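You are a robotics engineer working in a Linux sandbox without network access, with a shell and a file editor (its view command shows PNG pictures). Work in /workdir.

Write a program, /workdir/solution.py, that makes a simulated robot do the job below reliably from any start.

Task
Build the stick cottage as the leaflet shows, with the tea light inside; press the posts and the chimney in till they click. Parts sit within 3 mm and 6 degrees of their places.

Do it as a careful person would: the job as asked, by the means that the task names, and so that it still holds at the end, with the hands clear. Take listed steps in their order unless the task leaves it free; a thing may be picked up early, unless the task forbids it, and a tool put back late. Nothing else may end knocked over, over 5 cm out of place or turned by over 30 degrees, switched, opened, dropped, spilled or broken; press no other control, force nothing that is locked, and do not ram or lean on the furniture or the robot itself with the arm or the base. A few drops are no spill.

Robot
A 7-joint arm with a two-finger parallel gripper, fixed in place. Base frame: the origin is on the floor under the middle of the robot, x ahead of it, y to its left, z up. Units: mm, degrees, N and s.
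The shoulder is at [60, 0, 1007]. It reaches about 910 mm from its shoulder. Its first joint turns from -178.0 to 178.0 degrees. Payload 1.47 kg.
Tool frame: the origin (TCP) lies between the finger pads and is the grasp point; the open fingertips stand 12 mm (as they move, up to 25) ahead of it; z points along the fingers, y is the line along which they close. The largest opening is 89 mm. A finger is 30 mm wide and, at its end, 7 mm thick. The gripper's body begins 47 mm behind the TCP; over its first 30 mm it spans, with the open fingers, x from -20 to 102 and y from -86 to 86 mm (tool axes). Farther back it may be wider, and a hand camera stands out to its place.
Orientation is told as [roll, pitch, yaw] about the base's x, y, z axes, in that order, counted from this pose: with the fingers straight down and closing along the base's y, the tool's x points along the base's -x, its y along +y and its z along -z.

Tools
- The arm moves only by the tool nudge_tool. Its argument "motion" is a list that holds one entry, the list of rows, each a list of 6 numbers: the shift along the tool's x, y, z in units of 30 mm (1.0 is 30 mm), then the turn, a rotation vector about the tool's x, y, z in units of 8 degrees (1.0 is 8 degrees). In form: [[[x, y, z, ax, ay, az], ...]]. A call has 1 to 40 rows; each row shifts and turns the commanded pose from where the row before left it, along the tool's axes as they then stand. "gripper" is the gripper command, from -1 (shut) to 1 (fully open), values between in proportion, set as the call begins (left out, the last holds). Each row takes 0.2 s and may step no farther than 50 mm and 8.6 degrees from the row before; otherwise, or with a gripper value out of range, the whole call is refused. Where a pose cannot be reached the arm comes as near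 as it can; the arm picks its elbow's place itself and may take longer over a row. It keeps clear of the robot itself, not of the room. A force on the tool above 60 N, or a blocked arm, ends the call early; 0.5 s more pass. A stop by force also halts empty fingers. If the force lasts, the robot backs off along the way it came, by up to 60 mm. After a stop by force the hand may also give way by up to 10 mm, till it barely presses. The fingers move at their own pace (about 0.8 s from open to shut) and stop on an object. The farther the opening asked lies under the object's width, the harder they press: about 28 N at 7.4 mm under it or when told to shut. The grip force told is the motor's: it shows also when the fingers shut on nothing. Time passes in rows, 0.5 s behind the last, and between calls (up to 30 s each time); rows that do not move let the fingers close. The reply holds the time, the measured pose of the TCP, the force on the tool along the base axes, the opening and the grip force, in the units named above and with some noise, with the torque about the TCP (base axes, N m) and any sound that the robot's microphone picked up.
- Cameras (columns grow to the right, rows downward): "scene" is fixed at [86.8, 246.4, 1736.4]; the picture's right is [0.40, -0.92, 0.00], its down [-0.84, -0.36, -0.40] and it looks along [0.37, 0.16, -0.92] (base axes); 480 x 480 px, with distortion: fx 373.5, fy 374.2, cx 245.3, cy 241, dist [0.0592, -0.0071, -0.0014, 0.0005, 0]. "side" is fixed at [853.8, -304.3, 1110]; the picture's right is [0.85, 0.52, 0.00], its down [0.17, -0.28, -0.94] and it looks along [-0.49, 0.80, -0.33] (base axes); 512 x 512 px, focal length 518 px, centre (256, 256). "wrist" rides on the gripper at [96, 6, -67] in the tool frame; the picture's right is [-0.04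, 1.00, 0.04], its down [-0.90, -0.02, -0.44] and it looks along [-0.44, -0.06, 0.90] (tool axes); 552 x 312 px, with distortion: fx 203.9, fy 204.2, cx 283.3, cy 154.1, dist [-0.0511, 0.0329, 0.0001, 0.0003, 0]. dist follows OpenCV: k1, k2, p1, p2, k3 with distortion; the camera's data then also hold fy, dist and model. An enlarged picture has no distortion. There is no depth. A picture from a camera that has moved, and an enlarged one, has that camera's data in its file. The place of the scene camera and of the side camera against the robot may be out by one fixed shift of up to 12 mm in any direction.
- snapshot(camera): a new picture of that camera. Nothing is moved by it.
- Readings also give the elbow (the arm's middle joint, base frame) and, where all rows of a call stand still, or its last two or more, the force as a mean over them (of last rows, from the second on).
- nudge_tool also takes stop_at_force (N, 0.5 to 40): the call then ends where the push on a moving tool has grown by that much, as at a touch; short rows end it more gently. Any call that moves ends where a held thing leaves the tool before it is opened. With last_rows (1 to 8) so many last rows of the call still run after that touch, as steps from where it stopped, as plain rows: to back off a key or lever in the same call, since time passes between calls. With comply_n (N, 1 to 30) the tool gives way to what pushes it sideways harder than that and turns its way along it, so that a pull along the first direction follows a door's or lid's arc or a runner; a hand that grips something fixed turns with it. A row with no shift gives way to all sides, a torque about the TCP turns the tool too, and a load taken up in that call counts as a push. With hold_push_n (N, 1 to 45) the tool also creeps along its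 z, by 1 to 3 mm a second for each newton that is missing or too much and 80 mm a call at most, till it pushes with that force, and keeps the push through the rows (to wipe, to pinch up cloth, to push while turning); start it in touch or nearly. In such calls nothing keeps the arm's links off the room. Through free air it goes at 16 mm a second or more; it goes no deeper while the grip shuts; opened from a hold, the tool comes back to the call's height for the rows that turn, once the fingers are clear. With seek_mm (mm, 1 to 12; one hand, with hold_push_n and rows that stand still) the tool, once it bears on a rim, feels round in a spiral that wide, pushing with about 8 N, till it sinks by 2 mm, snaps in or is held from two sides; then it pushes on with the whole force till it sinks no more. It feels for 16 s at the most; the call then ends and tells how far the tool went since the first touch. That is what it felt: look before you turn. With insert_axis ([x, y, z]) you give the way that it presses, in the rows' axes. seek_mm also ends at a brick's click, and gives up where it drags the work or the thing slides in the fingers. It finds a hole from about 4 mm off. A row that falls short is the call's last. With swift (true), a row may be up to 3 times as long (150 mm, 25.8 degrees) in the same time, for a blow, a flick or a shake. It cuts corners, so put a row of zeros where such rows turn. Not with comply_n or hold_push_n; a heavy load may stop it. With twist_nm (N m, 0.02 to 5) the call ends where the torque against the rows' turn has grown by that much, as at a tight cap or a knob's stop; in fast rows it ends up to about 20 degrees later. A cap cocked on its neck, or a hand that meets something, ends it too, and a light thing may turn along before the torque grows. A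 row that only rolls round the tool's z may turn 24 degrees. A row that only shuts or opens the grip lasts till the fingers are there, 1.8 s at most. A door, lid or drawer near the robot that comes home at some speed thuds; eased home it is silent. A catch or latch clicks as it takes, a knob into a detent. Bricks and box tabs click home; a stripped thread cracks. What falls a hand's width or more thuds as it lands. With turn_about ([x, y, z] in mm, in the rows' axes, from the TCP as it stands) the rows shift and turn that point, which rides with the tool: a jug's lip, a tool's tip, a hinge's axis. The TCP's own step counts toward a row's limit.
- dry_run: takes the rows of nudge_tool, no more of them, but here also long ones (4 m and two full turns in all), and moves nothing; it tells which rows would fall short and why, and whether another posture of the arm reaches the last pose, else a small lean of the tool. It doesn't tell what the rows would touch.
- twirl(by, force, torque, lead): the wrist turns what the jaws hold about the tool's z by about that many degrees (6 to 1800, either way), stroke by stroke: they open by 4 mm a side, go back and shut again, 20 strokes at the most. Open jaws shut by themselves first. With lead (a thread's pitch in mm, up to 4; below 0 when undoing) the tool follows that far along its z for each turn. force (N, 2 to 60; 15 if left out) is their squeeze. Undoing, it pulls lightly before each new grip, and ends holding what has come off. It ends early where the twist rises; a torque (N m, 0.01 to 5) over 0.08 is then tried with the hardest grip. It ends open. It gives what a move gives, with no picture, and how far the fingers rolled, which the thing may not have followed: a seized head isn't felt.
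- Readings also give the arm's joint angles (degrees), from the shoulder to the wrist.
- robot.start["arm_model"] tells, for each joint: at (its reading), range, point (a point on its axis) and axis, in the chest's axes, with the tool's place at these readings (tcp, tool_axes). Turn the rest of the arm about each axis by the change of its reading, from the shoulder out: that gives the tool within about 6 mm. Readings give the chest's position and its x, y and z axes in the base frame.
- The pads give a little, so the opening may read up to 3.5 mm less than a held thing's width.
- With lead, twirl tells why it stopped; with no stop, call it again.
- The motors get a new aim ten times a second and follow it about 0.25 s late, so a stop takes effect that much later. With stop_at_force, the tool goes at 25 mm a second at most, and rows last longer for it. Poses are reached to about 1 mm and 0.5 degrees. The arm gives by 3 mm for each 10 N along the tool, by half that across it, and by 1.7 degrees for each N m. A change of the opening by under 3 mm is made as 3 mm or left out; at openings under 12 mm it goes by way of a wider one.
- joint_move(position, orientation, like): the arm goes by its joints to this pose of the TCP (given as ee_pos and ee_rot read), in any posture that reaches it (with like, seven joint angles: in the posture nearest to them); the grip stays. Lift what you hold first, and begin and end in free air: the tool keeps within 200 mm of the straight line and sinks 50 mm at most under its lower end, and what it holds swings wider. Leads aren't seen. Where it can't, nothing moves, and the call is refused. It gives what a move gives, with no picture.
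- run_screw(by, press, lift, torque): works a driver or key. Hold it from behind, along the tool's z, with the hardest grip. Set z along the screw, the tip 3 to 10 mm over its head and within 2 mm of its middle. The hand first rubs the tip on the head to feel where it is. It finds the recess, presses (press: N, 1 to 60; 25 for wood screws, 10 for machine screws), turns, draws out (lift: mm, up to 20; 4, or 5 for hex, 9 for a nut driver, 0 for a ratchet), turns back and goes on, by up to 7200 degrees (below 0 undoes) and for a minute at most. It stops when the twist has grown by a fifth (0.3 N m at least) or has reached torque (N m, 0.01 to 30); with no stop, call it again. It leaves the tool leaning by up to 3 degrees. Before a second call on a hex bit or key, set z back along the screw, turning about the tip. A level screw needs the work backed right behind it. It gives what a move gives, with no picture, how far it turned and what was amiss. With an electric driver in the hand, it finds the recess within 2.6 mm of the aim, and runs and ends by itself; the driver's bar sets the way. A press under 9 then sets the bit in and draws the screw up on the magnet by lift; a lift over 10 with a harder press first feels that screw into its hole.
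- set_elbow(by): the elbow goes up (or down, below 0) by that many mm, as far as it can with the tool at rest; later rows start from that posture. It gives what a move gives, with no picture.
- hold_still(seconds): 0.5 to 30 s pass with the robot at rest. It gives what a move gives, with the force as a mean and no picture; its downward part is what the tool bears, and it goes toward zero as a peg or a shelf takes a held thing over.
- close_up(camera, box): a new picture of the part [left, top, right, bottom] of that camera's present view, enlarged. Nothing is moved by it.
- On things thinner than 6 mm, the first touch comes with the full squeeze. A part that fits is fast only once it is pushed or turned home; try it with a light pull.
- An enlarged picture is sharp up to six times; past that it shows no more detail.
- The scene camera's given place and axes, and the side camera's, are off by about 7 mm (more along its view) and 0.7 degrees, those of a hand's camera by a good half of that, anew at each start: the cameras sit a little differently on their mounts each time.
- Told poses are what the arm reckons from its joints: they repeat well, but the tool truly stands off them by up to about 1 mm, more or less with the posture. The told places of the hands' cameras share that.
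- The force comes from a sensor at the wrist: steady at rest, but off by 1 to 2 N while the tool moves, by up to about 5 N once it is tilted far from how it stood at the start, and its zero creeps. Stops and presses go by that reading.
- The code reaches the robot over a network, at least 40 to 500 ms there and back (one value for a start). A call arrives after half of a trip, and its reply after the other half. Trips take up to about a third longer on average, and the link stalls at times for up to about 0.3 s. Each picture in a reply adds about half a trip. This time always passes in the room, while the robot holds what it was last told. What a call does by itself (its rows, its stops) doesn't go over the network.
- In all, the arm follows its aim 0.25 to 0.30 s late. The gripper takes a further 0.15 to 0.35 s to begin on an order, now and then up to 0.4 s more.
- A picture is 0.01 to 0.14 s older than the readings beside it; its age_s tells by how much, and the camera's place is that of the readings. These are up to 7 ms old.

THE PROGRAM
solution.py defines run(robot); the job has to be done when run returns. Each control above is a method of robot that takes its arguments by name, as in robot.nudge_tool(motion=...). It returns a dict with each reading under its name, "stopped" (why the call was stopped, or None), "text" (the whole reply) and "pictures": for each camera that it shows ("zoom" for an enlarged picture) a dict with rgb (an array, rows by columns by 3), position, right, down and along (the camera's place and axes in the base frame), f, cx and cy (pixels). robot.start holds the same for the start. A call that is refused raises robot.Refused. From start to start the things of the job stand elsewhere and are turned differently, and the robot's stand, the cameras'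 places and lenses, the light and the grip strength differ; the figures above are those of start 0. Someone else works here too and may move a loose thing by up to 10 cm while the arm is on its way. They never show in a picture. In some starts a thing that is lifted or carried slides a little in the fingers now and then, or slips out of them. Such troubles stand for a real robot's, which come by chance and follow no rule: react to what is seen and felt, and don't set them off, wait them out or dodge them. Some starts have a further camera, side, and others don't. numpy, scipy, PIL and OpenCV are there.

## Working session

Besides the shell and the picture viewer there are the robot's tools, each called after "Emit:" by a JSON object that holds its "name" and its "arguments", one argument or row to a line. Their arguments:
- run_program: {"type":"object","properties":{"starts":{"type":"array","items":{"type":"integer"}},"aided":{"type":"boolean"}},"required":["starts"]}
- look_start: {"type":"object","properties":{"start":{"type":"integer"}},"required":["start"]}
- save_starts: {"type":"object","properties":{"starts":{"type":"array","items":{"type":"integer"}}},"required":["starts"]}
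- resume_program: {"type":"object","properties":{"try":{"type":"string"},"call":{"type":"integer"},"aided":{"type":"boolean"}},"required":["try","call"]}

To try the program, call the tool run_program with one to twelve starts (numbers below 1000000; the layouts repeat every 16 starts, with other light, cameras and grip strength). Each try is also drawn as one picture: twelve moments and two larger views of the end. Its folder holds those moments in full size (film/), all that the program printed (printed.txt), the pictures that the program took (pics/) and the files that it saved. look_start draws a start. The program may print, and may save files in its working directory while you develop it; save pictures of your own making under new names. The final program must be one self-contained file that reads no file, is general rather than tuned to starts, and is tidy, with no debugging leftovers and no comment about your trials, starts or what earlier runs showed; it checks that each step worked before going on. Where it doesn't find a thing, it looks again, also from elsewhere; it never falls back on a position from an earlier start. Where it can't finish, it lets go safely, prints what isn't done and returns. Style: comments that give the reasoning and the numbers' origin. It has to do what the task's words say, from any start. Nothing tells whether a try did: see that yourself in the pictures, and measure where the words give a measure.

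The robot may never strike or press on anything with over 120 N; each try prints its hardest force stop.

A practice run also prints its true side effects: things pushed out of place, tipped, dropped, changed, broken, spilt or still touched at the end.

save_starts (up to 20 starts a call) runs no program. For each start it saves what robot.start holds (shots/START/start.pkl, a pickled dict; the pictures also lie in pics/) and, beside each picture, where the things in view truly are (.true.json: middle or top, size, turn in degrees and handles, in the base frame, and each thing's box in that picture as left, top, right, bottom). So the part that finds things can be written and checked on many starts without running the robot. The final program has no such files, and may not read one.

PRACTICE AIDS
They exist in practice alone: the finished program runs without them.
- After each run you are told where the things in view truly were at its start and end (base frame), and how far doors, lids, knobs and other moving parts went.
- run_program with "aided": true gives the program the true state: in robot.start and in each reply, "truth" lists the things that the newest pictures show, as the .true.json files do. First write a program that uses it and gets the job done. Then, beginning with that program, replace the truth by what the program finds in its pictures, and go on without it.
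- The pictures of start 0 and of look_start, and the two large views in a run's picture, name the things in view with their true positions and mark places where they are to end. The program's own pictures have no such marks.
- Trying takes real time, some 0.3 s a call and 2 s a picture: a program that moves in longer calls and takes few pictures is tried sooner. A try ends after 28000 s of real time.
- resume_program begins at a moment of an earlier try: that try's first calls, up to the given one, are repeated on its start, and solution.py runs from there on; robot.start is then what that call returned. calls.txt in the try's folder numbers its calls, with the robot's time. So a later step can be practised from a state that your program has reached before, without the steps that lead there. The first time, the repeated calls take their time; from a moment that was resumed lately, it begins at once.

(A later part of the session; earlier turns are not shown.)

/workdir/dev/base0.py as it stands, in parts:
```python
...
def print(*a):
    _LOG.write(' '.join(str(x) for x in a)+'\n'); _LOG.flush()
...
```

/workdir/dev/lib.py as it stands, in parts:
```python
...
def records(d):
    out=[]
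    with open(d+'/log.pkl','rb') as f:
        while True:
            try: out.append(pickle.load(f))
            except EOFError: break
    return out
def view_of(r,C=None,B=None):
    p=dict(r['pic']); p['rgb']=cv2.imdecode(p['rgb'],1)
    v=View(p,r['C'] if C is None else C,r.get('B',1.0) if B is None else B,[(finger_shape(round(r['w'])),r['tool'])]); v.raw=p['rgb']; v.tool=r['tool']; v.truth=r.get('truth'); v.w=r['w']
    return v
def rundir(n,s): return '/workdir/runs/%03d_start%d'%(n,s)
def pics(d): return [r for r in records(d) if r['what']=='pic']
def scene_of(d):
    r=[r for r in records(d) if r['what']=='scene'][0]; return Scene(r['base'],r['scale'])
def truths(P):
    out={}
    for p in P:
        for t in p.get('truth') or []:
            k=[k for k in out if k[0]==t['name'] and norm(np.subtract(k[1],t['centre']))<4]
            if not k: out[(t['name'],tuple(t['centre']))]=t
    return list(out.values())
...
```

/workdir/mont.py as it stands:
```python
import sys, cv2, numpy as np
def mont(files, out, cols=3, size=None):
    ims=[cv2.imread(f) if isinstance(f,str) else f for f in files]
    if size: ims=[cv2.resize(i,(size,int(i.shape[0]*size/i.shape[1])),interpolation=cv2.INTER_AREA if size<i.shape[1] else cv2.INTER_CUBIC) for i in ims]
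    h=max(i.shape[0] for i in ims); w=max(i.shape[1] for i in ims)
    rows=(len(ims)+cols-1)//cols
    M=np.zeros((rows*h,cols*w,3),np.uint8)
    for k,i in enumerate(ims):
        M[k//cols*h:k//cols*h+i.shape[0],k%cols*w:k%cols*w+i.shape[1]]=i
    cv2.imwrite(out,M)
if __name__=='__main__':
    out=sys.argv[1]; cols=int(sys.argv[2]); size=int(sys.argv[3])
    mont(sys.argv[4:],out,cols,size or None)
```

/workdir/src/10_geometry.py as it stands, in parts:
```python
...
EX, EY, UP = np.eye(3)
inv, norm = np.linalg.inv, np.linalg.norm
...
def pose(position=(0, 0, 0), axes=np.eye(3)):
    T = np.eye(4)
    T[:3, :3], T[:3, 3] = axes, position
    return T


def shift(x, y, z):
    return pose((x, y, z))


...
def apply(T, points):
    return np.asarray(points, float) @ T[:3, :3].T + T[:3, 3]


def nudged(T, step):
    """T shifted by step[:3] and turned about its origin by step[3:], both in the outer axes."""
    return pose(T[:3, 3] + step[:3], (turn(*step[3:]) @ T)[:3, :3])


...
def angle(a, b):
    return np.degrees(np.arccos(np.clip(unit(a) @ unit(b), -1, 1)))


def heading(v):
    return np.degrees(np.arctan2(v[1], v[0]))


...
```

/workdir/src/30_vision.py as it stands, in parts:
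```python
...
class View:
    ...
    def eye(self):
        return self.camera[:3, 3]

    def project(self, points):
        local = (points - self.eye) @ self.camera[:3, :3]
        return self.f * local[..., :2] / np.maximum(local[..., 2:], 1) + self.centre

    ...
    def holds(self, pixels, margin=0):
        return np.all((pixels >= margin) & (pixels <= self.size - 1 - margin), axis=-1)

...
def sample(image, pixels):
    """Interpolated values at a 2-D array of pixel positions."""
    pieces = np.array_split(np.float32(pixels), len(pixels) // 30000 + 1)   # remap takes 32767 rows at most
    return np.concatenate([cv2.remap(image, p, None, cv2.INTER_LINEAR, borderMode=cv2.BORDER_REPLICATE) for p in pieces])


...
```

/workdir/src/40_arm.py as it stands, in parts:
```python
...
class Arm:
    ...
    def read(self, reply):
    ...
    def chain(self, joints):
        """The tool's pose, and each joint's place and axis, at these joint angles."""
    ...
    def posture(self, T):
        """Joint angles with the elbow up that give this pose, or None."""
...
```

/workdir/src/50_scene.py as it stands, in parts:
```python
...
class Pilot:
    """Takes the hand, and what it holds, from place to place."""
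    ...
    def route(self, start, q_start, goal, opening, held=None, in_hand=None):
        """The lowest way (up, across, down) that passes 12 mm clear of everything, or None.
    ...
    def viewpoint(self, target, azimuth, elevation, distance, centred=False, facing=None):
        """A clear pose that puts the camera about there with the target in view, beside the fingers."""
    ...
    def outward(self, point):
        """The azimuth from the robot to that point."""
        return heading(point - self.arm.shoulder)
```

Emit:
{"name": "run_program", "arguments": {
  "starts": [16,17,18,21,23,41,26,27],
  "aided": true
}}

```text
start 16: the program ran to its end; ended at 131 s after 108 calls; force stops 0; side effects: none; picture: runs/009_start16/film.png
truly, at the start (base frame, mm): plain wall panel middle [320.0, 676.0, 776.0], turned -37.0 degrees; window panel middle [196.0, 775.0, 776.0], turned 169.0 degrees; window panel middle [257.0, 593.0, 776.0], turned -37.0 degrees; door panel middle [140.0, 664.0, 776.0], turned -88.0 degrees; battery tea light middle [205.0, 425.0, 752.0], turned -59.0 degrees; stick roof middle [586.0, 391.0, 772.0], turned 56.0 degrees; picket fence middle [631.0, 197.0, 760.0], turned 143.0 degrees; picket fence middle [695.0, 296.0, 760.0], turned 137.0 degrees; grooved post middle [220.0, 482.0, 790.0], turned -129.0 degrees; grooved post middle [174.0, 518.0, 790.0], turned 143.0 degrees; grooved post middle [152.0, 546.0, 788.0], turned 151.0 degrees; grooved post middle [56.0, 605.0, 788.0], turned 143.0 degrees; chimney middle [659.0, 132.0, 746.0], turned -150.0 degrees; garden baseboard middle [419.0, 492.0, 746.0], turned -37.0 degrees; cottage kit board middle [408.0, 477.0, 743.0], turned -37.0 degrees
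truly, at the end (base frame, mm): plain wall panel middle [320.0, 676.0, 776.0], turned -37.0 degrees; window panel middle [196.0, 775.0, 776.0], turned 169.0 degrees; window panel middle [257.0, 593.0, 776.0], turned -37.0 degrees; door panel middle [140.0, 664.0, 776.0], turned -88.0 degrees; battery tea light middle [205.0, 425.0, 752.0], turned -59.0 degrees; stick roof middle [586.0, 391.0, 772.0], turned 56.0 degrees; picket fence middle [631.0, 197.0, 760.0], turned 143.0 degrees; picket fence middle [695.0, 296.0, 760.0], turned 137.0 degrees; grooved post middle [220.0, 482.0, 790.0], turned -129.0 degrees; grooved post middle [174.0, 518.0, 790.0], turned 143.0 degrees; grooved post middle [152.0, 546.0, 788.0], turned 151.0 degrees; grooved post middle [56.0, 605.0, 788.0], turned 143.0 degrees; chimney middle [659.0, 132.0, 746.0], turned -150.0 degrees; garden baseboard middle [419.0, 492.0, 746.0], turned -37.0 degrees; cottage kit board middle [408.0, 477.0, 743.0], turned -37.0 degrees; leaflet middle [647.0, 689.0, 859.0], turned -32.0 degrees

start 17: the program ran to its end; ended at 125 s after 108 calls; force stops 0; side effects: none; picture: runs/009_start17/film.png
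truly, at the start (base frame, mm): plain wall panel middle [380.0, 551.0, 778.0], turned -47.0 degrees; window panel middle [283.0, 655.0, 778.0], turned -47.0 degrees; window panel middle [304.0, 480.0, 778.0], turned -47.0 degrees; door panel middle [212.0, 558.0, 778.0], turned 24.0 degrees; battery tea light middle [328.0, 262.0, 758.0], turned 105.0 degrees; stick roof middle [724.0, 199.0, 774.0], turned -141.0 degrees; picket fence middle [609.0, 52.0, 762.0], turned 121.0 degrees; picket fence middle [661.0, 71.0, 762.0], turned 131.0 degrees; grooved post middle [250.0, 377.0, 791.0], turned -47.0 degrees; grooved post middle [210.0, 420.0, 791.0], turned 131.0 degrees; grooved post middle [170.0, 463.0, 791.0], turned 38.0 degrees; grooved post middle [129.0, 506.0, 791.0], turned -47.0 degrees; chimney middle [575.0, 1.0, 748.0], turned -167.0 degrees
truly, at the end (base frame, mm): plain wall panel middle [380.0, 551.0, 778.0], turned -47.0 degrees; window panel middle [283.0, 655.0, 778.0], turned -47.0 degrees; window panel middle [304.0, 480.0, 778.0], turned -47.0 degrees; door panel middle [212.0, 558.0, 778.0], turned 24.0 degrees; battery tea light middle [328.0, 262.0, 758.0], turned 105.0 degrees; stick roof middle [724.0, 199.0, 774.0], turned -141.0 degrees; picket fence middle [609.0, 52.0, 762.0], turned 121.0 degrees; picket fence middle [661.0, 71.0, 762.0], turned 131.0 degrees; grooved post middle [250.0, 377.0, 791.0], turned -47.0 degrees; grooved post middle [210.0, 420.0, 791.0], turned 131.0 degrees; grooved post middle [170.0, 463.0, 791.0], turned 38.0 degrees; grooved post middle [129.0, 506.0, 791.0], turned -47.0 degrees; chimney middle [575.0, 1.0, 748.0], turned -167.0 degrees; garden baseboard middle [447.0, 354.0, 748.0],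 turned -47.0 degrees; cottage kit board middle [433.0, 341.0, 745.0], turned -47.0 degrees; leaflet middle [593.0, 627.0, 861.0], turned -47.0 degrees

start 18: the program ran to its end; ended at 58 s after 51 calls; force stops 0; side effects: none; picture: runs/009_start18/film.png
truly, at the start (base frame, mm): plain wall panel middle [170.0, 608.0, 780.0], turned -36.0 degrees; window panel middle [56.0, 692.0, 780.0], turned -36.0 degrees; window panel middle [109.0, 525.0, 780.0], turned -36.0 degrees; door panel middle [-5.0, 608.0, 780.0], turned -36.0 degrees; battery tea light middle [313.0, 158.0, 752.0], turned -173.0 degrees; stick roof middle [600.0, 316.0, 776.0], turned 169.0 degrees; picket fence middle [480.0, 122.0, 765.0], turned 131.0 degrees; picket fence middle [535.0, 191.0, 765.0], turned 160.0 degrees; grooved post middle [75.0, 415.0, 794.0], turned -36.0 degrees; grooved post middle [7.0, 455.0, 792.0], turned 140.0 degrees; grooved post middle [-19.0, 484.0, 794.0], turned 144.0 degrees; grooved post middle [-67.0, 518.0, 794.0], turned -36.0 degrees; chimney middle [404.0, 92.0, 750.0], turned -123.0 degrees; garden baseboard middle [272.0, 428.0, 750.0], turned -36.0 degrees; cottage kit board middle [261.0, 413.0, 748.0], turned -36.0 degrees
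truly, at the end (base frame, mm): plain wall panel middle [170.0, 608.0, 780.0], turned -36.0 degrees; window panel middle [56.0, 692.0, 780.0], turned -36.0 degrees; window panel middle [109.0, 525.0, 780.0], turned -36.0 degrees; door panel middle [-5.0, 608.0, 780.0], turned -36.0 degrees; battery tea light middle [313.0, 158.0, 752.0], turned -173.0 degrees; stick roof middle [600.0, 316.0, 776.0], turned 169.0 degrees; picket fence middle [480.0, 122.0, 765.0], turned 131.0 degrees; picket fence middle [535.0, 191.0, 765.0], turned 160.0 degrees; grooved post middle [75.0, 415.0, 794.0], turned -36.0 degrees; grooved post middle [7.0, 455.0, 792.0], turned 140.0 degrees; grooved post middle [-19.0, 484.0, 794.0], turned 144.0 degrees; grooved post middle [-67.0, 518.0, 794.0], turned -36.0 degrees; chimney middle [404.0, 92.0, 750.0], turned -123.0 degrees; garden baseboard middle [272.0, 428.0, 750.0], turned -36.0 degrees; cottage kit board middle [261.0, 413.0, 748.0], turned -36.0 degrees

start 21: the program ran to its end; ended at 123 s after 108 calls; force stops 0; side effects: none; picture: runs/009_start21/film.png
truly, at the start (base frame, mm): plain wall panel middle [537.0, 536.0, 773.0], turned -57.0 degrees; window panel middle [459.0, 657.0, 773.0], turned -57.0 degrees; window panel middle [448.0, 478.0, 773.0], turned -57.0 degrees; door panel middle [370.0, 600.0, 773.0], turned -57.0 degrees; battery tea light middle [586.0, 159.0, 753.0], turned 66.0 degrees; stick roof middle [704.0, 158.0, 769.0], turned -179.0 degrees; picket fence middle [672.0, -7.0, 758.0], turned 123.0 degrees; picket fence middle [764.0, 35.0, 758.0], turned 124.0 degrees; grooved post middle [376.0, 386.0, 787.0], turned -57.0 degrees; grooved post middle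 [344.0, 436.0, 787.0], turned 123.0 degrees; grooved post middle [311.0, 486.0, 787.0], turned -57.0 degrees; grooved post middle [267.0, 514.0, 785.0], turned 113.0 degrees; chimney middle [842.0, -31.0, 735.0], turned -102.0 degrees; garden baseboard middle [569.0, 327.0, 743.0], turned -57.0 degrees; cottage kit board middle [553.0, 316.0, 740.0], turned -57.0 degrees
truly, at the end (base frame, mm): plain wall panel middle [537.0, 536.0, 773.0], turned -57.0 degrees; window panel middle [459.0, 657.0, 773.0], turned -57.0 degrees; window panel middle [448.0, 478.0, 773.0], turned -57.0 degrees; door panel middle [370.0, 600.0, 773.0], turned -57.0 degrees; battery tea light middle [586.0, 159.0, 753.0], turned 66.0 degrees; stick roof middle [704.0, 158.0, 769.0], turned -179.0 degrees; picket fence middle [672.0, -7.0, 758.0], turned 123.0 degrees; picket fence middle [764.0, 35.0, 758.0], turned 124.0 degrees; grooved post middle [376.0, 386.0, 787.0], turned -57.0 degrees; grooved post middle [344.0, 436.0, 787.0], turned 123.0 degrees; grooved post middle [311.0, 486.0, 787.0], turned -57.0 degrees; grooved post middle [267.0, 514.0, 785.0], turned 113.0 degrees; chimney middle [842.0, -31.0, 735.0], turned -102.0 degrees; garden baseboard middle [569.0, 327.0, 743.0], turned -57.0 degrees; cottage kit board middle [553.0, 316.0, 740.0], turned -57.0 degrees; leaflet middle [810.0, 508.0, 857.0], turned -62.0 degrees

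start 23: the program ran to its end; ended at 105 s after 108 calls; force stops 0; side effects: none; picture: runs/009_start23/film.png
truly, at the start (base frame, mm): plain wall panel middle [465.0, 421.0, 779.0], turned -53.0 degrees; window panel middle [379.0, 537.0, 779.0], turned -53.0 degrees; window panel middle [380.0, 358.0, 779.0], turned -53.0 degrees; door panel middle [290.0, 463.0, 779.0], turned 170.0 degrees; battery tea light middle [367.0, 101.0, 755.0], turned 40.0 degrees; stick roof middle [657.0, 75.0, 775.0], turned 18.0 degrees; picket fence middle [619.0, -125.0, 764.0], turned 124.0 degrees; picket fence middle [696.0, -76.0, 764.0], turned 130.0 degrees; grooved post middle [315.0, 261.0, 793.0], turned 127.0 degrees; grooved post middle [289.0, 289.0, 791.0], turned 131.0 degrees; grooved post middle [244.0, 357.0, 793.0], turned -53.0 degrees; grooved post middle [183.0, 411.0, 791.0], turned 145.0 degrees; chimney middle [402.0, 31.0, 741.0], turned -152.0 degrees
truly, at the end (base frame, mm): plain wall panel middle [465.0, 421.0, 779.0], turned -53.0 degrees; window panel middle [379.0, 537.0, 779.0], turned -53.0 degrees; window panel middle [380.0, 358.0, 779.0], turned -53.0 degrees; door panel middle [290.0, 464.0, 779.0], turned 170.0 degrees; battery tea light middle [367.0, 101.0, 755.0], turned 40.0 degrees; stick roof middle [657.0, 75.0, 775.0], turned 18.0 degrees; picket fence middle [619.0, -125.0, 764.0], turned 124.0 degrees; picket fence middle [696.0, -76.0, 764.0], turned 130.0 degrees; grooved post middle [315.0, 261.0, 793.0], turned 127.0 degrees; grooved post middle [289.0, 289.0, 791.0], turned 131.0 degrees; grooved post middle [244.0, 357.0, 793.0], turned -53.0 degrees; grooved post middle [183.0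, 411.0, 791.0], turned 145.0 degrees; chimney middle [402.0, 31.0, 741.0], turned -152.0 degrees; garden baseboard middle [511.0, 216.0, 749.0], turned -53.0 degrees; cottage kit board middle [495.0, 204.0, 746.0], turned -53.0 degrees; leaflet middle [734.0, 414.0, 874.0], turned -54.0 degrees

start 41: the program ran to its end; ended at 65 s after 56 calls; force stops 0; side effects: none; picture: runs/009_start41/film.png
truly, at the start (base frame, mm): plain wall panel middle [404.0, 646.0, 770.0], turned -46.0 degrees; window panel middle [307.0, 748.0, 770.0], turned -46.0 degrees; window panel middle [330.0, 575.0, 770.0], turned -46.0 degrees; door panel middle [218.0, 680.0, 770.0], turned -117.0 degrees; battery tea light middle [561.0, 119.0, 750.0], turned -50.0 degrees; stick roof middle [619.0, 282.0, 766.0], turned 70.0 degrees; picket fence middle [640.0, 109.0, 755.0], turned 137.0 degrees; picket fence middle [702.0, 198.0, 755.0], turned 134.0 degrees; grooved post middle [252.0, 478.0, 782.0], turned 118.0 degrees; grooved post middle [266.0, 508.0, 782.0], turned 33.0 degrees; grooved post middle [169.0, 565.0, 782.0], turned 143.0 degrees; grooved post middle [157.0, 600.0, 784.0], turned 134.0 degrees; chimney middle [325.0, 345.0, 735.0], turned -155.0 degrees
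truly, at the end (base frame, mm): plain wall panel middle [404.0, 646.0, 770.0], turned -46.0 degrees; window panel middle [307.0, 748.0, 770.0], turned -46.0 degrees; window panel middle [330.0, 575.0, 770.0], turned -46.0 degrees; door panel middle [218.0, 680.0, 770.0], turned -117.0 degrees; battery tea light middle [561.0, 119.0, 750.0], turned -50.0 degrees; stick roof middle [619.0, 282.0, 766.0], turned 70.0 degrees; picket fence middle [640.0, 109.0, 755.0], turned 137.0 degrees; picket fence middle [702.0, 198.0, 755.0], turned 134.0 degrees; grooved post middle [252.0, 478.0, 782.0], turned 118.0 degrees; grooved post middle [266.0, 508.0, 782.0], turned 33.0 degrees; grooved post middle [169.0, 565.0, 782.0], turned 143.0 degrees; grooved post middle [157.0, 600.0, 784.0], turned 134.0 degrees; chimney middle [325.0, 345.0, 735.0], turned -155.0 degrees

start 26: the program ran to its end; ended at 123 s after 108 calls; force stops 0; side effects: none; picture: runs/009_start26/film.png
truly, at the start (base frame, mm): plain wall panel middle [371.0, 506.0, 784.0], turned -46.0 degrees; window panel middle [269.0, 613.0, 784.0], turned -46.0 degrees; window panel middle [293.0, 431.0, 784.0], turned -46.0 degrees; door panel middle [187.0, 553.0, 784.0], turned -177.0 degrees; battery tea light middle [708.0, -21.0, 764.0], turned 162.0 degrees; stick roof middle [613.0, 166.0, 780.0], turned -83.0 degrees; picket fence middle [600.0, -55.0, 769.0], turned 152.0 degrees; picket fence middle [686.0, 33.0, 769.0], turned 134.0 degrees; grooved post middle [213.0, 316.0, 797.0], turned -152.0 degrees; grooved post middle [204.0, 347.0, 797.0], turned 126.0 degrees; grooved post middle [153.0, 412.0, 799.0], turned -46.0 degrees; grooved post middle [110.0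, 457.0, 799.0], turned -46.0 degrees; chimney middle [355.0, 89.0, 745.0], turned -156.0 degrees; cottage kit board middle [429.0, 287.0, 751.0], turned -46.0 degrees; garden baseboard middle [444.0, 301.0, 753.0], turned -46.0 degrees
truly, at the end (base frame, mm): plain wall panel middle [371.0, 506.0, 784.0], turned -46.0 degrees; window panel middle [269.0, 613.0, 784.0], turned -46.0 degrees; window panel middle [293.0, 431.0, 784.0], turned -46.0 degrees; door panel middle [187.0, 554.0, 784.0], turned -177.0 degrees; battery tea light middle [708.0, -21.0, 764.0], turned 162.0 degrees; stick roof middle [613.0, 166.0, 780.0], turned -83.0 degrees; picket fence middle [600.0, -55.0, 769.0], turned 152.0 degrees; picket fence middle [686.0, 33.0, 769.0], turned 134.0 degrees; grooved post middle [213.0, 316.0, 797.0], turned -152.0 degrees; grooved post middle [204.0, 347.0, 797.0], turned 126.0 degrees; grooved post middle [153.0, 412.0, 799.0], turned -46.0 degrees; grooved post middle [110.0, 457.0, 799.0], turned -46.0 degrees; chimney middle [355.0, 89.0, 745.0], turned -156.0 degrees; garden baseboard middle [444.0, 301.0, 753.0], turned -46.0 degrees; leaflet middle [695.0, 479.0, 878.0], turned -49.0 degrees; cottage kit board middle [429.0, 287.0, 751.0], turned -46.0 degrees

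start 27: the program ran to its end; ended at 107 s after 104 calls; force stops 0; side effects: none; picture: runs/009_start27/film.png
truly, at the start (base frame, mm): plain wall panel middle [439.0, 629.0, 776.0], turned -48.0 degrees; window panel middle [344.0, 734.0, 776.0], turned -48.0 degrees; window panel middle [362.0, 559.0, 776.0], turned -48.0 degrees; door panel middle [280.0, 657.0, 776.0], turned -24.0 degrees; battery tea light middle [453.0, 211.0, 753.0], turned 159.0 degrees; stick roof middle [685.0, 301.0, 773.0], turned 115.0 degrees; picket fence middle [657.0, 129.0, 761.0], turned 149.0 degrees; picket fence middle [739.0, 170.0, 761.0], turned 133.0 degrees; grooved post middle [306.0, 459.0, 790.0], turned -48.0 degrees; grooved post middle [267.0, 502.0, 790.0], turned -48.0 degrees; grooved post middle [228.0, 546.0, 790.0], turned -48.0 degrees; grooved post middle [189.0, 589.0, 790.0], turned -48.0 degrees; chimney middle [536.0, 183.0, 747.0], turned 31.0 degrees
truly, at the end (base frame, mm): plain wall panel middle [439.0, 629.0, 776.0], turned -48.0 degrees; window panel middle [344.0, 734.0, 776.0], turned -48.0 degrees; window panel middle [362.0, 559.0, 776.0], turned -48.0 degrees; door panel middle [280.0, 657.0, 776.0], turned -24.0 degrees; battery tea light middle [453.0, 211.0, 753.0], turned 159.0 degrees; stick roof middle [685.0, 301.0, 773.0], turned 115.0 degrees; picket fence middle [657.0, 129.0, 761.0], turned 149.0 degrees; picket fence middle [739.0, 170.0, 761.0], turned 133.0 degrees; grooved post middle [306.0, 459.0, 790.0], turned -48.0 degrees; grooved post middle [267.0, 502.0, 790.0], turned -48.0 degrees; grooved post middle [228.0, 546.0, 790.0], turned -48.0 degrees; grooved post middle [189.0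, 589.0, 790.0], turned -48.0 degrees; chimney middle [536.0, 183.0, 747.0], turned 31.0 degrees
```

```bash
cd /workdir && for s in 18 41; do echo "== $s"; grep -v "pic " runs/009_start$s/log.txt | tail -19 | grep -v "^    [a-z^~]" | cut -c1-260; done; grep -hE "calibration" runs/009_*/log.txt | cut -c1-150;  grep -E "dry|no direct" runs/009_*/log.txt | cut -c1-250
```

```text
== 18
  File "solution.py", line 851, in go
  File "solution.py", line 875, in go_round
  File "solution.py", line 680, in swing
              ~~~~~~~~~~~~~~~~~~~~~^^^^^^^^^^^^^^^^^^^^^^^^^^^^^^^^^^^^^^^^^^^^^^^^^^^^^^^^^^^^
                                    like=posture.tolist()))
                                    ^^^^^^^^^^^^^^^^^^^^^^
           ~~~~~~~~~~~~^^
Refused: it found no way there; nothing moved

== 41
calibration [-2.47 -1.13 11.78  0.01  0.05 -0.29  2.03 -1.03 -2.79 -0.3  -0.44  0.19 -0.02] scale 0.9320 mad 0.19
      .38 t49/37 [380.4, 611.3, 970.6] [-16.3, -1.2, -135.3] F [-0.3 -0.5  0.6] w 88.80 q [52, 48, 8, 48, 9, 81, 12]  
      .44 t54/42 [277.8, 533.5, 978.7] [0.1, -7.3, 102.8] F [ 0.2 -0.1  0.2] w 88.80 q [74, 15, -9, 96, 7, 62, 139]  
      .50 t59/46 [99.0, 539.2, 933.1] [-28.4, 38.4, 155.0] F [ 1.   0.9 -0.4] w 88.80 q [105, 14, -3, 113, -53, 61, 147]  
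      .56 t65/52 [152.7, 684.6, 973.6] [16.2, -0.9, -78.9] F [ 0.6  0.4 -0. ] w 88.80 q [80, 48, 15, 48, -27, 83, -7]  
Traceback (most recent call last):
  File "solution.py", line 1149, in run
  File "solution.py", line 905, in look_round
  File "solution.py", line 855, in go
  File "solution.py", line 667, in follow
<run_path>.Mishap: the arm fell short of its aim

calibration [ 3.48  6.27  6.4   0.1  -0.12  0.19 -3.57 -3.58 -6.22  0.38  0.53 -0.19 -0.  ] scale 0.9536 mad 0.23
calibration [ 3.48  6.27  6.47  0.1  -0.12  0.19 -3.57 -3.55 -6.43  0.38  0.53 -0.19 -0.  ] scale 0.9541 mad 0.23
calibration [-0.55 -1.05  3.83 -0.03 -0.01 -0.63  2.9   2.74 -0.67  0.19 -0.48  0.55 -0.  ] scale 0.9512 mad 0.22
calibration [-0.55 -1.05  3.82 -0.03 -0.01 -0.63  2.9   2.73 -0.63  0.19 -0.48  0.55 -0.  ] scale 0.9511 mad 0.22
calibration [-0.14  0.38  2.51  0.14 -0.11 -0.4  -2.03 -1.38  2.44 -0.11  0.2   0.43 -0.01] scale 0.9433 mad 0.18
calibration [-0.14  0.39  3.52  0.14 -0.1  -0.41 -2.15 -0.95 -0.78 -0.13  0.21  0.44 -0.  ] scale 0.9513 mad 0.19
calibration [ -3.17   0.06 -11.35  -0.03  -0.09   0.21  -3.25   2.14   4.55  -0.09   0.41  -0.15   0.01] scale 0.9690 mad 0.19
calibration [ -3.15   0.06 -11.78  -0.03  -0.09   0.21  -3.27   1.9    6.08  -0.09   0.41  -0.15   0.01] scale 0.9652 mad 0.19
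calibration [-2.85 -0.19 -7.34  0.   -0.    0.39 -5.21 -1.18  4.72 -0.38  0.67 -0.23  0.  ] scale 0.9581 mad 0.19
calibration [-2.85 -0.19 -7.21  0.   -0.    0.39 -5.23 -1.12  4.29 -0.38  0.68 -0.23  0.  ] scale 0.9591 mad 0.19
calibration [  6.03   0.15 -12.74  -0.07  -0.08  -0.52   1.76  -4.25  -5.51  -0.07   0.26   0.57   0.04] scale 0.9955 mad 0.23
calibration [  5.98   0.13 -13.67  -0.07  -0.08  -0.51   1.61  -4.77  -2.05  -0.05   0.26   0.57   0.03] scale 0.9868 mad 0.23
calibration [ 1.95 -0.97 11.66 -0.01  0.06 -0.73  3.55 -1.85 -6.59 -0.18 -0.31  0.59 -0.01] scale 0.9407 mad 0.20
calibration [ 1.94 -0.97 11.15 -0.01  0.06 -0.73  3.53 -2.13 -5.07 -0.18 -0.31  0.59 -0.02] scale 0.9371 mad 0.20
calibration [-2.47 -1.13 12.08  0.01  0.05 -0.29  2.11 -0.89 -3.72 -0.31 -0.44  0.19 -0.02] scale 0.9343 mad 0.19
calibration [-2.47 -1.13 11.78  0.01  0.05 -0.29  2.03 -1.03 -2.79 -0.3  -0.44  0.19 -0.02] scale 0.9320 mad 0.19
runs/009_start18/log.txt:   dry: would fall short: row 9, 10, 11, 12, 13, 14, 15 (row 9: the arm would meet the robot's body; short by 11.0 mm and 5.0 degrees; another posture of the arm reaches the last pose)
runs/009_start18/log.txt:   no direct way False
```

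```bash
cd /workdir && grep -v "pic " runs/009_start18/log.txt | grep -B7 -A2 "dry:" | cut -c1-200; tail -4 runs/009_start18/calls.txt; python3 - <<'EOF'
import sys; sys.path.insert(0,'dev')
from lib import *
for d in sorted(glob.glob('runs/00[89]_*')):
    P=pics(d); TT=truths(P); sc=scene_of(d)
    k=[t for t in TT if 'kit' in t['name']]; l=[t for t in TT if 'leaf' in t['name']]
    print(d[5:], '%.4f'%sc.scale, ['%.4f'%(t['size'][0]/880) for t in k], [(apply(inv(sc.kit),t['centre']).round(),round(t['yaw']-heading(sc.kit[:3,0])),t['size']) for t in l])
EOF
```

```text
      .33 t41/30 [315.0, 486.4, 912.1] [0.1, 0.1, -117.6] F [0.3 0.3 0.2] w 0.00 q [60, 17, 2, 103, 0, 58, 0]  
      .34 t42/31 [314.8, 485.9, 791.5] [0.1, 0.1, -117.5] F [ 0.2  0.6 -0.1] w 0.00 q [60, 28, 2, 109, -1, 42, 1]  
      .35 t44/33 [314.7, 486.0, 782.8] [0.1, 0.1, -117.6] F [0.2 0.5 0.1] w 0.00 q [60, 29, 2, 109, -2, 41, 1] stopped in row 7: the force on the tool changed by as much as was asked; the commanded po
      .36 t46/35 [315.1, 485.9, 912.4] [0.1, 0.2, -117.6] F [0.  0.4 0. ] w 0.00 q [58, 17, 3, 103, -1, 58, 0]  
calibration [-0.14  0.39  3.52  0.14 -0.1  -0.41 -2.15 -0.95 -0.78 -0.13  0.21  0.44 -0.  ] scale 0.9513 mad 0.19
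      .38 t49/37 [145.4, 588.9, 976.4] [-16.5, -1.2, -114.9] F [-0.4  0.5 -0.3] w 88.80 q [64, 22, 14, 88, 11, 67, 8]  
      .44 t55/42 [75.0, 493.6, 984.7] [-0.2, -7.2, 123.3] F [ 0.1  0.4 -0.2] w 88.80 q [76, 0, 9, 116, 4, 58, 140]  
   dry: would fall short: row 9, 10, 11, 12, 13, 14, 15 (row 9: the arm would meet the robot's body; short by 11.0 mm and 5.0 degrees; another posture of the arm reaches the last pose)
   no direct way False
      .50 t58/45 [73.9, 475.3, 1074.9] [-0.1, -7.0, 123.4] F [ 0.2  0.3 -0.1] w 88.80 q [75, -5, 10, 106, 5, 73, 141]  
47 55.5 s close_up
48 55.8 s close_up
49 56.0 s dry_run
50 57.9 s nudge_tool
008_start0 0.9483 ['0.9523'] [(array([ 63., 314., 121.]), 5, [410.0, 188.0, 259.0])]
008_start1 0.9556 ['0.9489'] [(array([-98., 312., 120.]), 0, [409.0, 188.0, 259.0])]
008_start10 0.9945 ['0.9898'] [(array([ 45., 324., 133.]), -3, [449.0, 206.0, 284.0])]
008_start11 0.9429 ['0.9432'] [(array([-45., 314., 118.]), -4, [399.0, 183.0, 252.0])]
008_start12 0.9467 ['0.9432'] [(array([ -2., 312., 121.]), 3, [414.0, 190.0, 261.0])]
008_start2 0.9428 ['0.9443'] [(array([ 41., 330., 128.]), 1, [432.0, 198.0, 273.0])]
008_start3 0.9532 ['0.9523'] [(array([-37., 324., 116.]), 12, [393.0, 180.0, 248.0])]
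008_start5 0.9603 ['0.9636'] [(array([-19., 320., 122.]), -5, [415.0, 190.0, 262.0])]
008_start6 0.9445 ['0.9545'] [(array([ -9., 286., 125.]), 1, [421.0, 193.0, 266.0])]
008_start7 0.9574 ['0.9591'] [(array([-26., 316., 134.]), -1, [447.0, 205.0, 282.0])]
008_start8 0.9497 ['0.9477'] [(array([ 40., 294., 115.]), 0, [393.0, 180.0, 248.0])]
008_start9 0.9348 ['0.9386'] [(array([ -4., 320., 123.]), 2, [416.0, 191.0, 263.0])]
009_start16 0.9542 ['0.9523'] [(array([ 62., 313., 120.]), 5, [410.0, 188.0, 259.0])]
009_start17 0.9512 ['0.9489'] [(array([-102.,  311.,  121.]), 0, [409.0, 188.0, 259.0])]
009_start18 0.9513 ['0.9443'] [(array([ 42., 329., 127.]), 1, [432.0, 198.0, 273.0])]
009_start21 0.9652 ['0.9636'] [(array([-22., 320., 122.]), -5, [415.0, 190.0, 262.0])]
009_start23 0.9592 ['0.9591'] [(array([-23., 317., 133.]), -1, [447.0, 205.0, 282.0])]
009_start26 0.9869 ['0.9898'] [(array([ 45., 325., 132.]), -3, [449.0, 206.0, 284.0])]
009_start27 0.9371 ['0.9432'] [(array([-51., 313., 118.]), -3, [399.0, 183.0, 252.0])]
009_start41 0.9321 ['0.9386'] [(array([ -4., 320., 123.]), 3, [416.0, 191.0, 263.0])]
```

View /workdir/runs/009_start18/film.png

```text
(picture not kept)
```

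```bash
cd /workdir && grep -rhoE "(stopped in row|fell short|short of|fall short)[^']{0,260}" runs/00[2-6]*/printed.txt runs/00[2-6]*/log.txt 2>/dev/null | sed 's/[0-9.]\+/N/g' | sort | uniq -c | sort -rn | head -6 | cut -c1-330
cat >> dev/lib.py <<'EOF'
class Fake:
    class Refused(Exception): pass
    def __init__(s,d):
        r=[r for r in records(d) if r['what']=='scene'][0]; s.start=dict(r['start'],pictures={'wrist':r['lens']})
EOF
cat > dev/design.py <<'EOF'
import sys; sys.path.insert(0,'/workdir/dev')
from lib import *
def ev(design,d):
    sc=scene_of(d); arm=Arm(Fake(d)); pl=Pilot(arm,sc); c=sc.base.pose[:3,3]; o=pl.outward(c)
    Ts=[pl.viewpoint(c,o+a,e,di,False,o+f) for f,a,e,di in design]
    pts=np.array([(x,y,0) for x in(-90,0,90) for y in (-105,0,105)],float)
    def f(x):
        out=[]
        for i,T in enumerate(Ts):
            cam=nudged(T,x[13+6*i:19+6*i])@arm.mount@nudged(np.eye(4),x[6:12])
            l=apply(inv(cam)@nudged(sc.base.pose,x[:6]),pts*(1+x[12])); out.append((l[:,:2]/l[:,2:]).ravel()*norm(l[4])/0.12)
        return np.concatenate(out)
    sp=np.r_[30,30,.3,.05,.05,5,4,4,4,.5,.5,.5,.05,np.tile([.4,.4,.4,.06,.06,.06],len(Ts))]
    J=np.array([(f(np.eye(len(sp))[i]*sp*1e-3)-f(0*sp))/1e-3 for i in range(len(sp))]).T
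    C=np.sqrt(np.diag(inv(J.T@J+np.eye(len(sp)))))*sp
    return C[6:12].round(2),round(C[12]*100,2),[int(angle(T[:3,2],-UP)) for T in Ts],int(min(T[2,3] for T in Ts)-c[2])
D={'now':[(a,a,e,di) for a,e,di in ((0, 85, 300), (-60, 64, 270), (-125, 64, 270), (-100, 48, 320), (-80, 88, 270),(0, 64, 270), (100, 48, 320), (125, 64, 270), (80, 88, 270))],
'b':[(0,0,80,500),(-110,-110,75,480),(-125,-125,70,250),(-90,180,65,280),(-90,-20,55,300),(0,-70,55,300),(0,0,75,240),(0,70,55,300),(90,20,55,300),(90,180,65,280),(125,125,70,250),(110,110,75,480)],
'c':[(0,0,80,500),(-110,-110,75,480),(-110,180,60,290),(-110,-50,55,300),(0,-70,55,300),(0,180,70,260),(0,70,55,300),(110,50,55,300),(110,180,60,290),(110,110,75,480)]}
for k in D:
    for s in (2,6): print(k,s,ev(D[k],rundir(8,s)))
EOF
python3 dev/design.py
```

```text
      4 stopped in row N: the force on the tool changed by as much as was asked; the commanded pose now lies on the row
      1 fall short: row N, N (row N: joint N at its end (N is at the shoulder); short by N mm and N degrees; no clear posture reaches the last pose from here)
      1 fall short
now 2 (array([0.31, 0.25, 0.37, 0.03, 0.08, 0.11]), np.float64(0.02), [6, 0, 0, 10, 9, 0, 10, 0, 9], 177)
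now 6 (array([0.32, 0.24, 0.51, 0.04, 0.07, 0.12]), np.float64(0.02), [6, 0, 0, 10, 9, 0, 10, 0, 9], 176)
b 2 (array([0.17, 0.22, 0.33, 0.03, 0.05, 0.06]), np.float64(0.02), [1, 0, 0, 10, 12, 12, 0, 12, 12, 10, 0, 0], 167)Traceback (most recent call last):
  File "/workdir/dev/design.py", line 21, in <module>
    for s in (2,6): print(k,s,ev(D[k],rundir(8,s)))
                              ~~^^^^^^^^^^^^^^^^^^
  File "/workdir/dev/design.py", line 5, in ev
    Ts=[pl.viewpoint(c,o+a,e,di,False,o+f) for f,a,e,di in design]
        ~~~~~~~~~~~~^^^^^^^^^^^^^^^^^^^^^^
  File "/workdir/src/50_scene.py", line 186, in viewpoint
    raise NoWay("the camera can't be brought to look there")
lib.NoWay: the camera can't be brought to look there
```

```bash
cd /workdir && sed -i 's/\*norm(l\[4\])\/0.12/*norm((T@arm.mount)[:3,3]-c)\/0.12/; s/,500)/,420)/g; s/,480)/,420)/g' dev/design.py && python3 - <<'EOF'
s=open('/workdir/dev/design.py').read()
s=s.replace("for k in D:","""D['d']=[(0,180,80,430),(-110,180,70,430),(-110,180,55,300),(-110,-50,50,310),(0,-90,50,310),(0,180,55,300),(0,0,65,260),(0,90,50,310),(110,50,50,310),(110,180,55,300),(110,180,70,430)]
D['e']=[(0,180,80,430),(-110,180,70,430),(-125,-125,70,260),(-90,90,65,290),(-90,-90,48,320),(0,-90,55,300),(0,180,55,300),(0,0,65,260),(0,90,55,300),(90,90,48,320),(90,-90,65,290),(125,125,70,260)]
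del D['b'],D['c']
for k in D:""")
open('/workdir/dev/design.py','w').write(s)
EOF
python3 dev/design.py; grep -rh "fall short" runs/00[2-6]*/printed.txt | cut -c1-400 | head -3
```

```text
now 2 (array([0.31, 0.33, 0.96, 0.03, 0.08, 0.11]), np.float64(0.32), [6, 0, 0, 10, 9, 0, 10, 0, 9], 177)
now 6 (array([0.32, 0.23, 0.99, 0.03, 0.07, 0.12]), np.float64(0.32), [6, 0, 0, 10, 9, 0, 10, 0, 9], 176)
d 2 (array([0.17, 0.26, 0.49, 0.02, 0.03, 0.05]), np.float64(0.12), [21, 3, 12, 14, 21, 27, 0, 21, 14, 12, 3], 166)
d 6 (array([0.18, 0.21, 0.52, 0.03, 0.03, 0.06]), np.float64(0.13), [21, 3, 12, 0, 21, 38, 0, 21, 0, 12, 3], 153)
e 2 (array([0.17, 0.24, 0.53, 0.02, 0.03, 0.05]), np.float64(0.14), [21, 3, 0, 36, 10, 17, 27, 0, 17, 10, 36, 0], 159)
e 6 (array([0.17, 0.19, 0.56, 0.03, 0.03, 0.06]), np.float64(0.15), [21, 3, 0, 36, 10, 17, 38, 0, 17, 10, 36, 0], 153)
{'stopped': None, 'text': 'would fall short: row 2, 3 (row 2: joint 7 at its end (1 is at the shoulder); short by 1.0 mm and 13.0 degrees; no clear posture reaches the last pose from here)', 'would fall short': 'row 2, 3 (row 2: joint 7 at its end (1 is at the shoulder); short by 1.0 mm and 13.0 degrees; no clear posture reaches the last pose from here)', 'truth': [{'name': 'plain wall panel', 'ce
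```

```bash
cd /workdir && python3 - <<'EOF'
import sys; sys.path.insert(0,'dev')
from lib import *
d=rundir(9,18); sc=scene_of(d); arm=Arm(Fake(d)); pl=Pilot(arm,sc); P=pics(d)
arm.aim=arm.tool=P[-1]['tool']; arm.joints=np.array([76, 0, 9, 116, 4, 58, 140.])
c=apply(sc.kit,np.array([-300,-10,30])*sc.scale)
T=pl.viewpoint(c,pl.outward(c)-150,54,330,True)
way=pl.route(arm.aim,arm.joints,T,89)
for i,W in enumerate(way):
    q=arm.posture(W); _,pl_,ax=arm.chain(q); print(i+1,W[:3,3].round(),q.round(),'elbow',pl_[3].round(),'wrist',pl_[5].round())
print(arm.pivots, arm.hinges)
for s in range(16):
    st=pickle.load(open('shots/%d/start.pkl'%s,'rb')); print(s,np.round(st['pictures']['scene']['position']),np.round(st['chest position']),end='; ')
EOF
```

```text
1 [ 75. 494. 985.] [ 87.  -0.   0. 116.   5.  59. 141.] elbow [  63.   50. 1300.] wrist [  83.  392. 1222.]
2 [ 75. 494. 985.] [ 87.  -0.   0. 116.   5.  59. 141.] elbow [  63.   50. 1300.] wrist [  83.  392. 1222.]
3 [ 75. 494. 985.] [ 87.  -0.   0. 116.   5.  59. 141.] elbow [  63.   51. 1300.] wrist [  83.  392. 1222.]
4 [ 75. 494. 985.] [ 87.  -0.   0. 116.   5.  59. 141.] elbow [  63.   51. 1300.] wrist [  83.  392. 1222.]
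[[ 60.    0.    0. ]
 [ 60.    0.    0. ]
 [ 22.3 -31.5 288.9]
 [ 65.3  -2.7 297.6]
 [355.7 192.4 328.4]
 [355.7 192.4 328.4]
 [418.9 235.1 231.6]] [[ 0.    0.    1.  ]
 [-0.64  0.77  0.  ]
 [-0.13 -0.11  0.99]
 [-0.56  0.83  0.02]
 [ 0.82  0.56 -0.13]
 [-0.56  0.83 -0.  ]
 [ 0.    0.   -1.  ]]
0 [  87.  246. 1736.] [   0.   -0. 1007.]; 1 [ 192.  282. 1808.] [   0.   -0. 1007.]; 2 [ -46.  346. 1818.] [   0.   -0. 1007.]; 3 [ 238. -138. 1797.] [   0.    0. 1007.]; 4 [ 341.  233. 1773.] [   0.   -0. 1007.]; 5 [ 520. -119. 1746.] [   0.   -0. 1007.]; 6 [ 403.  456. 1801.] [   0.    0. 1007.]; 7 [ 314. -163. 1722.] [   0.   -0. 1007.]; 8 [  71.  -17. 2084.] [   0.   -0. 1007.]; 9 [ 267.    0. 2093.] [   0.   -0. 1007.]; 10 [ 428. -141. 1745.] [   0.    0. 1007.]; 11 [ 323.   75. 2090.] [  -0.   -0. 1007.]; 12 [  86.  306. 1786.] [   0.    0. 1007.]; 13 [ 360. -120. 1796.] [   0.   -0. 1007.]; 14 [ 256.   80. 1794.] [  -0.   -0. 1007.]; 15 [ 655.  257. 1812.] [  -0.   -0. 1007.]; 
```

```bash
cd /workdir && python3 mont.py v/show.png 4 400 shots/2/pics/000_side.png shots/3/pics/000_side.png shots/7/pics/000_side.png shots/12/pics/000_side.png
```

```text
(no output)
```

View /workdir/v/show.png

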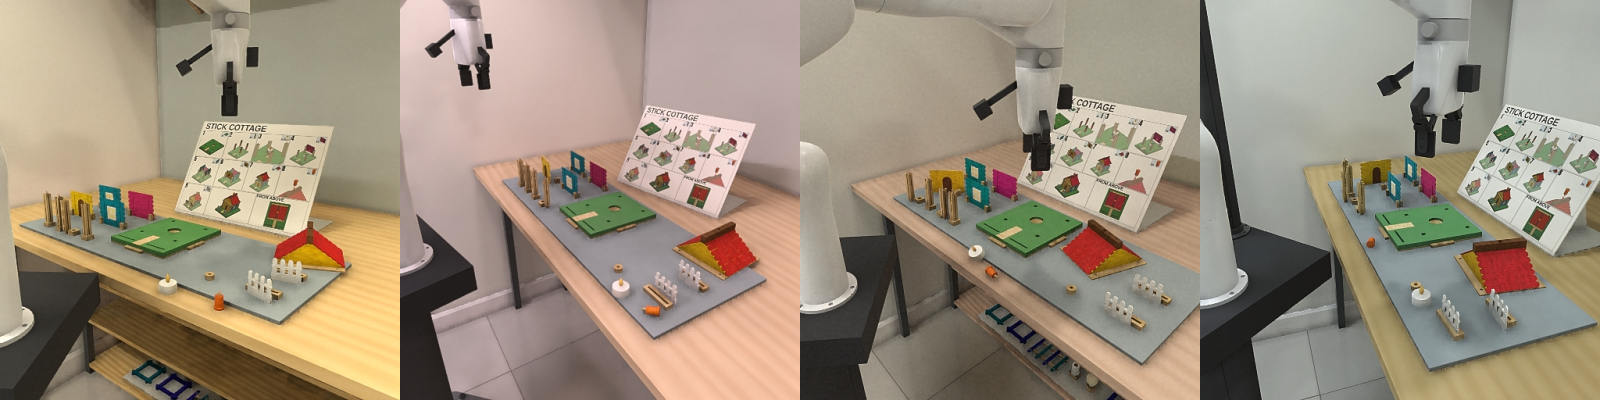

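```bash
cd /workdir && python3 - <<'EOF'
import sys; sys.path.insert(0,'dev')
from lib import *
def rect(V,T,xs,ys,step):
    x,y=np.meshgrid(np.arange(*xs,step),np.arange(ys[1],ys[0],-step)); pts=apply(T,np.dstack([x,y,0*x]))
    out=np.zeros(x.shape+(3,),np.uint8)
    for v in V:
        px=v.project(pts); ok=v.holds(px); out[ok]=np.clip(sample(v.rgb,px),0,255)[ok][:,::-1]
    for X in range(xs[0],xs[1],100): cv2.line(out,(int((X-xs[0])/step),0),(int((X-xs[0])/step),8),(0,0,255)); 
    for X in range(xs[0],xs[1],200): cv2.putText(out,str(X),(int((X-xs[0])/step),20),0,.4,(0,0,255))
    for Y in range(ys[0],ys[1],100): cv2.putText(out,'_'+str(Y),(0,int((ys[1]-Y)/step)),0,.4,(0,0,255))
    return out
ims=[]
P=pics(rundir(8,2)); ims.append(rect([view_of(P[11])],shift(0,0,740),(-300,400),(-200,500),2))
for s in (0,1,2,3,5,6,7,9,10,11,12):
    d=rundir(8,s); P=pics(d); sc=scene_of(d); T=sc.kit.copy(); T[2,3]=0
    ims.append(rect([view_of(P[i]) for i in (12,13,10,11)],T,(-1400,0),(-1500,-100),4))
mont(ims,'v/show.png',6,300)
EOF
```

```text
(no output)
```

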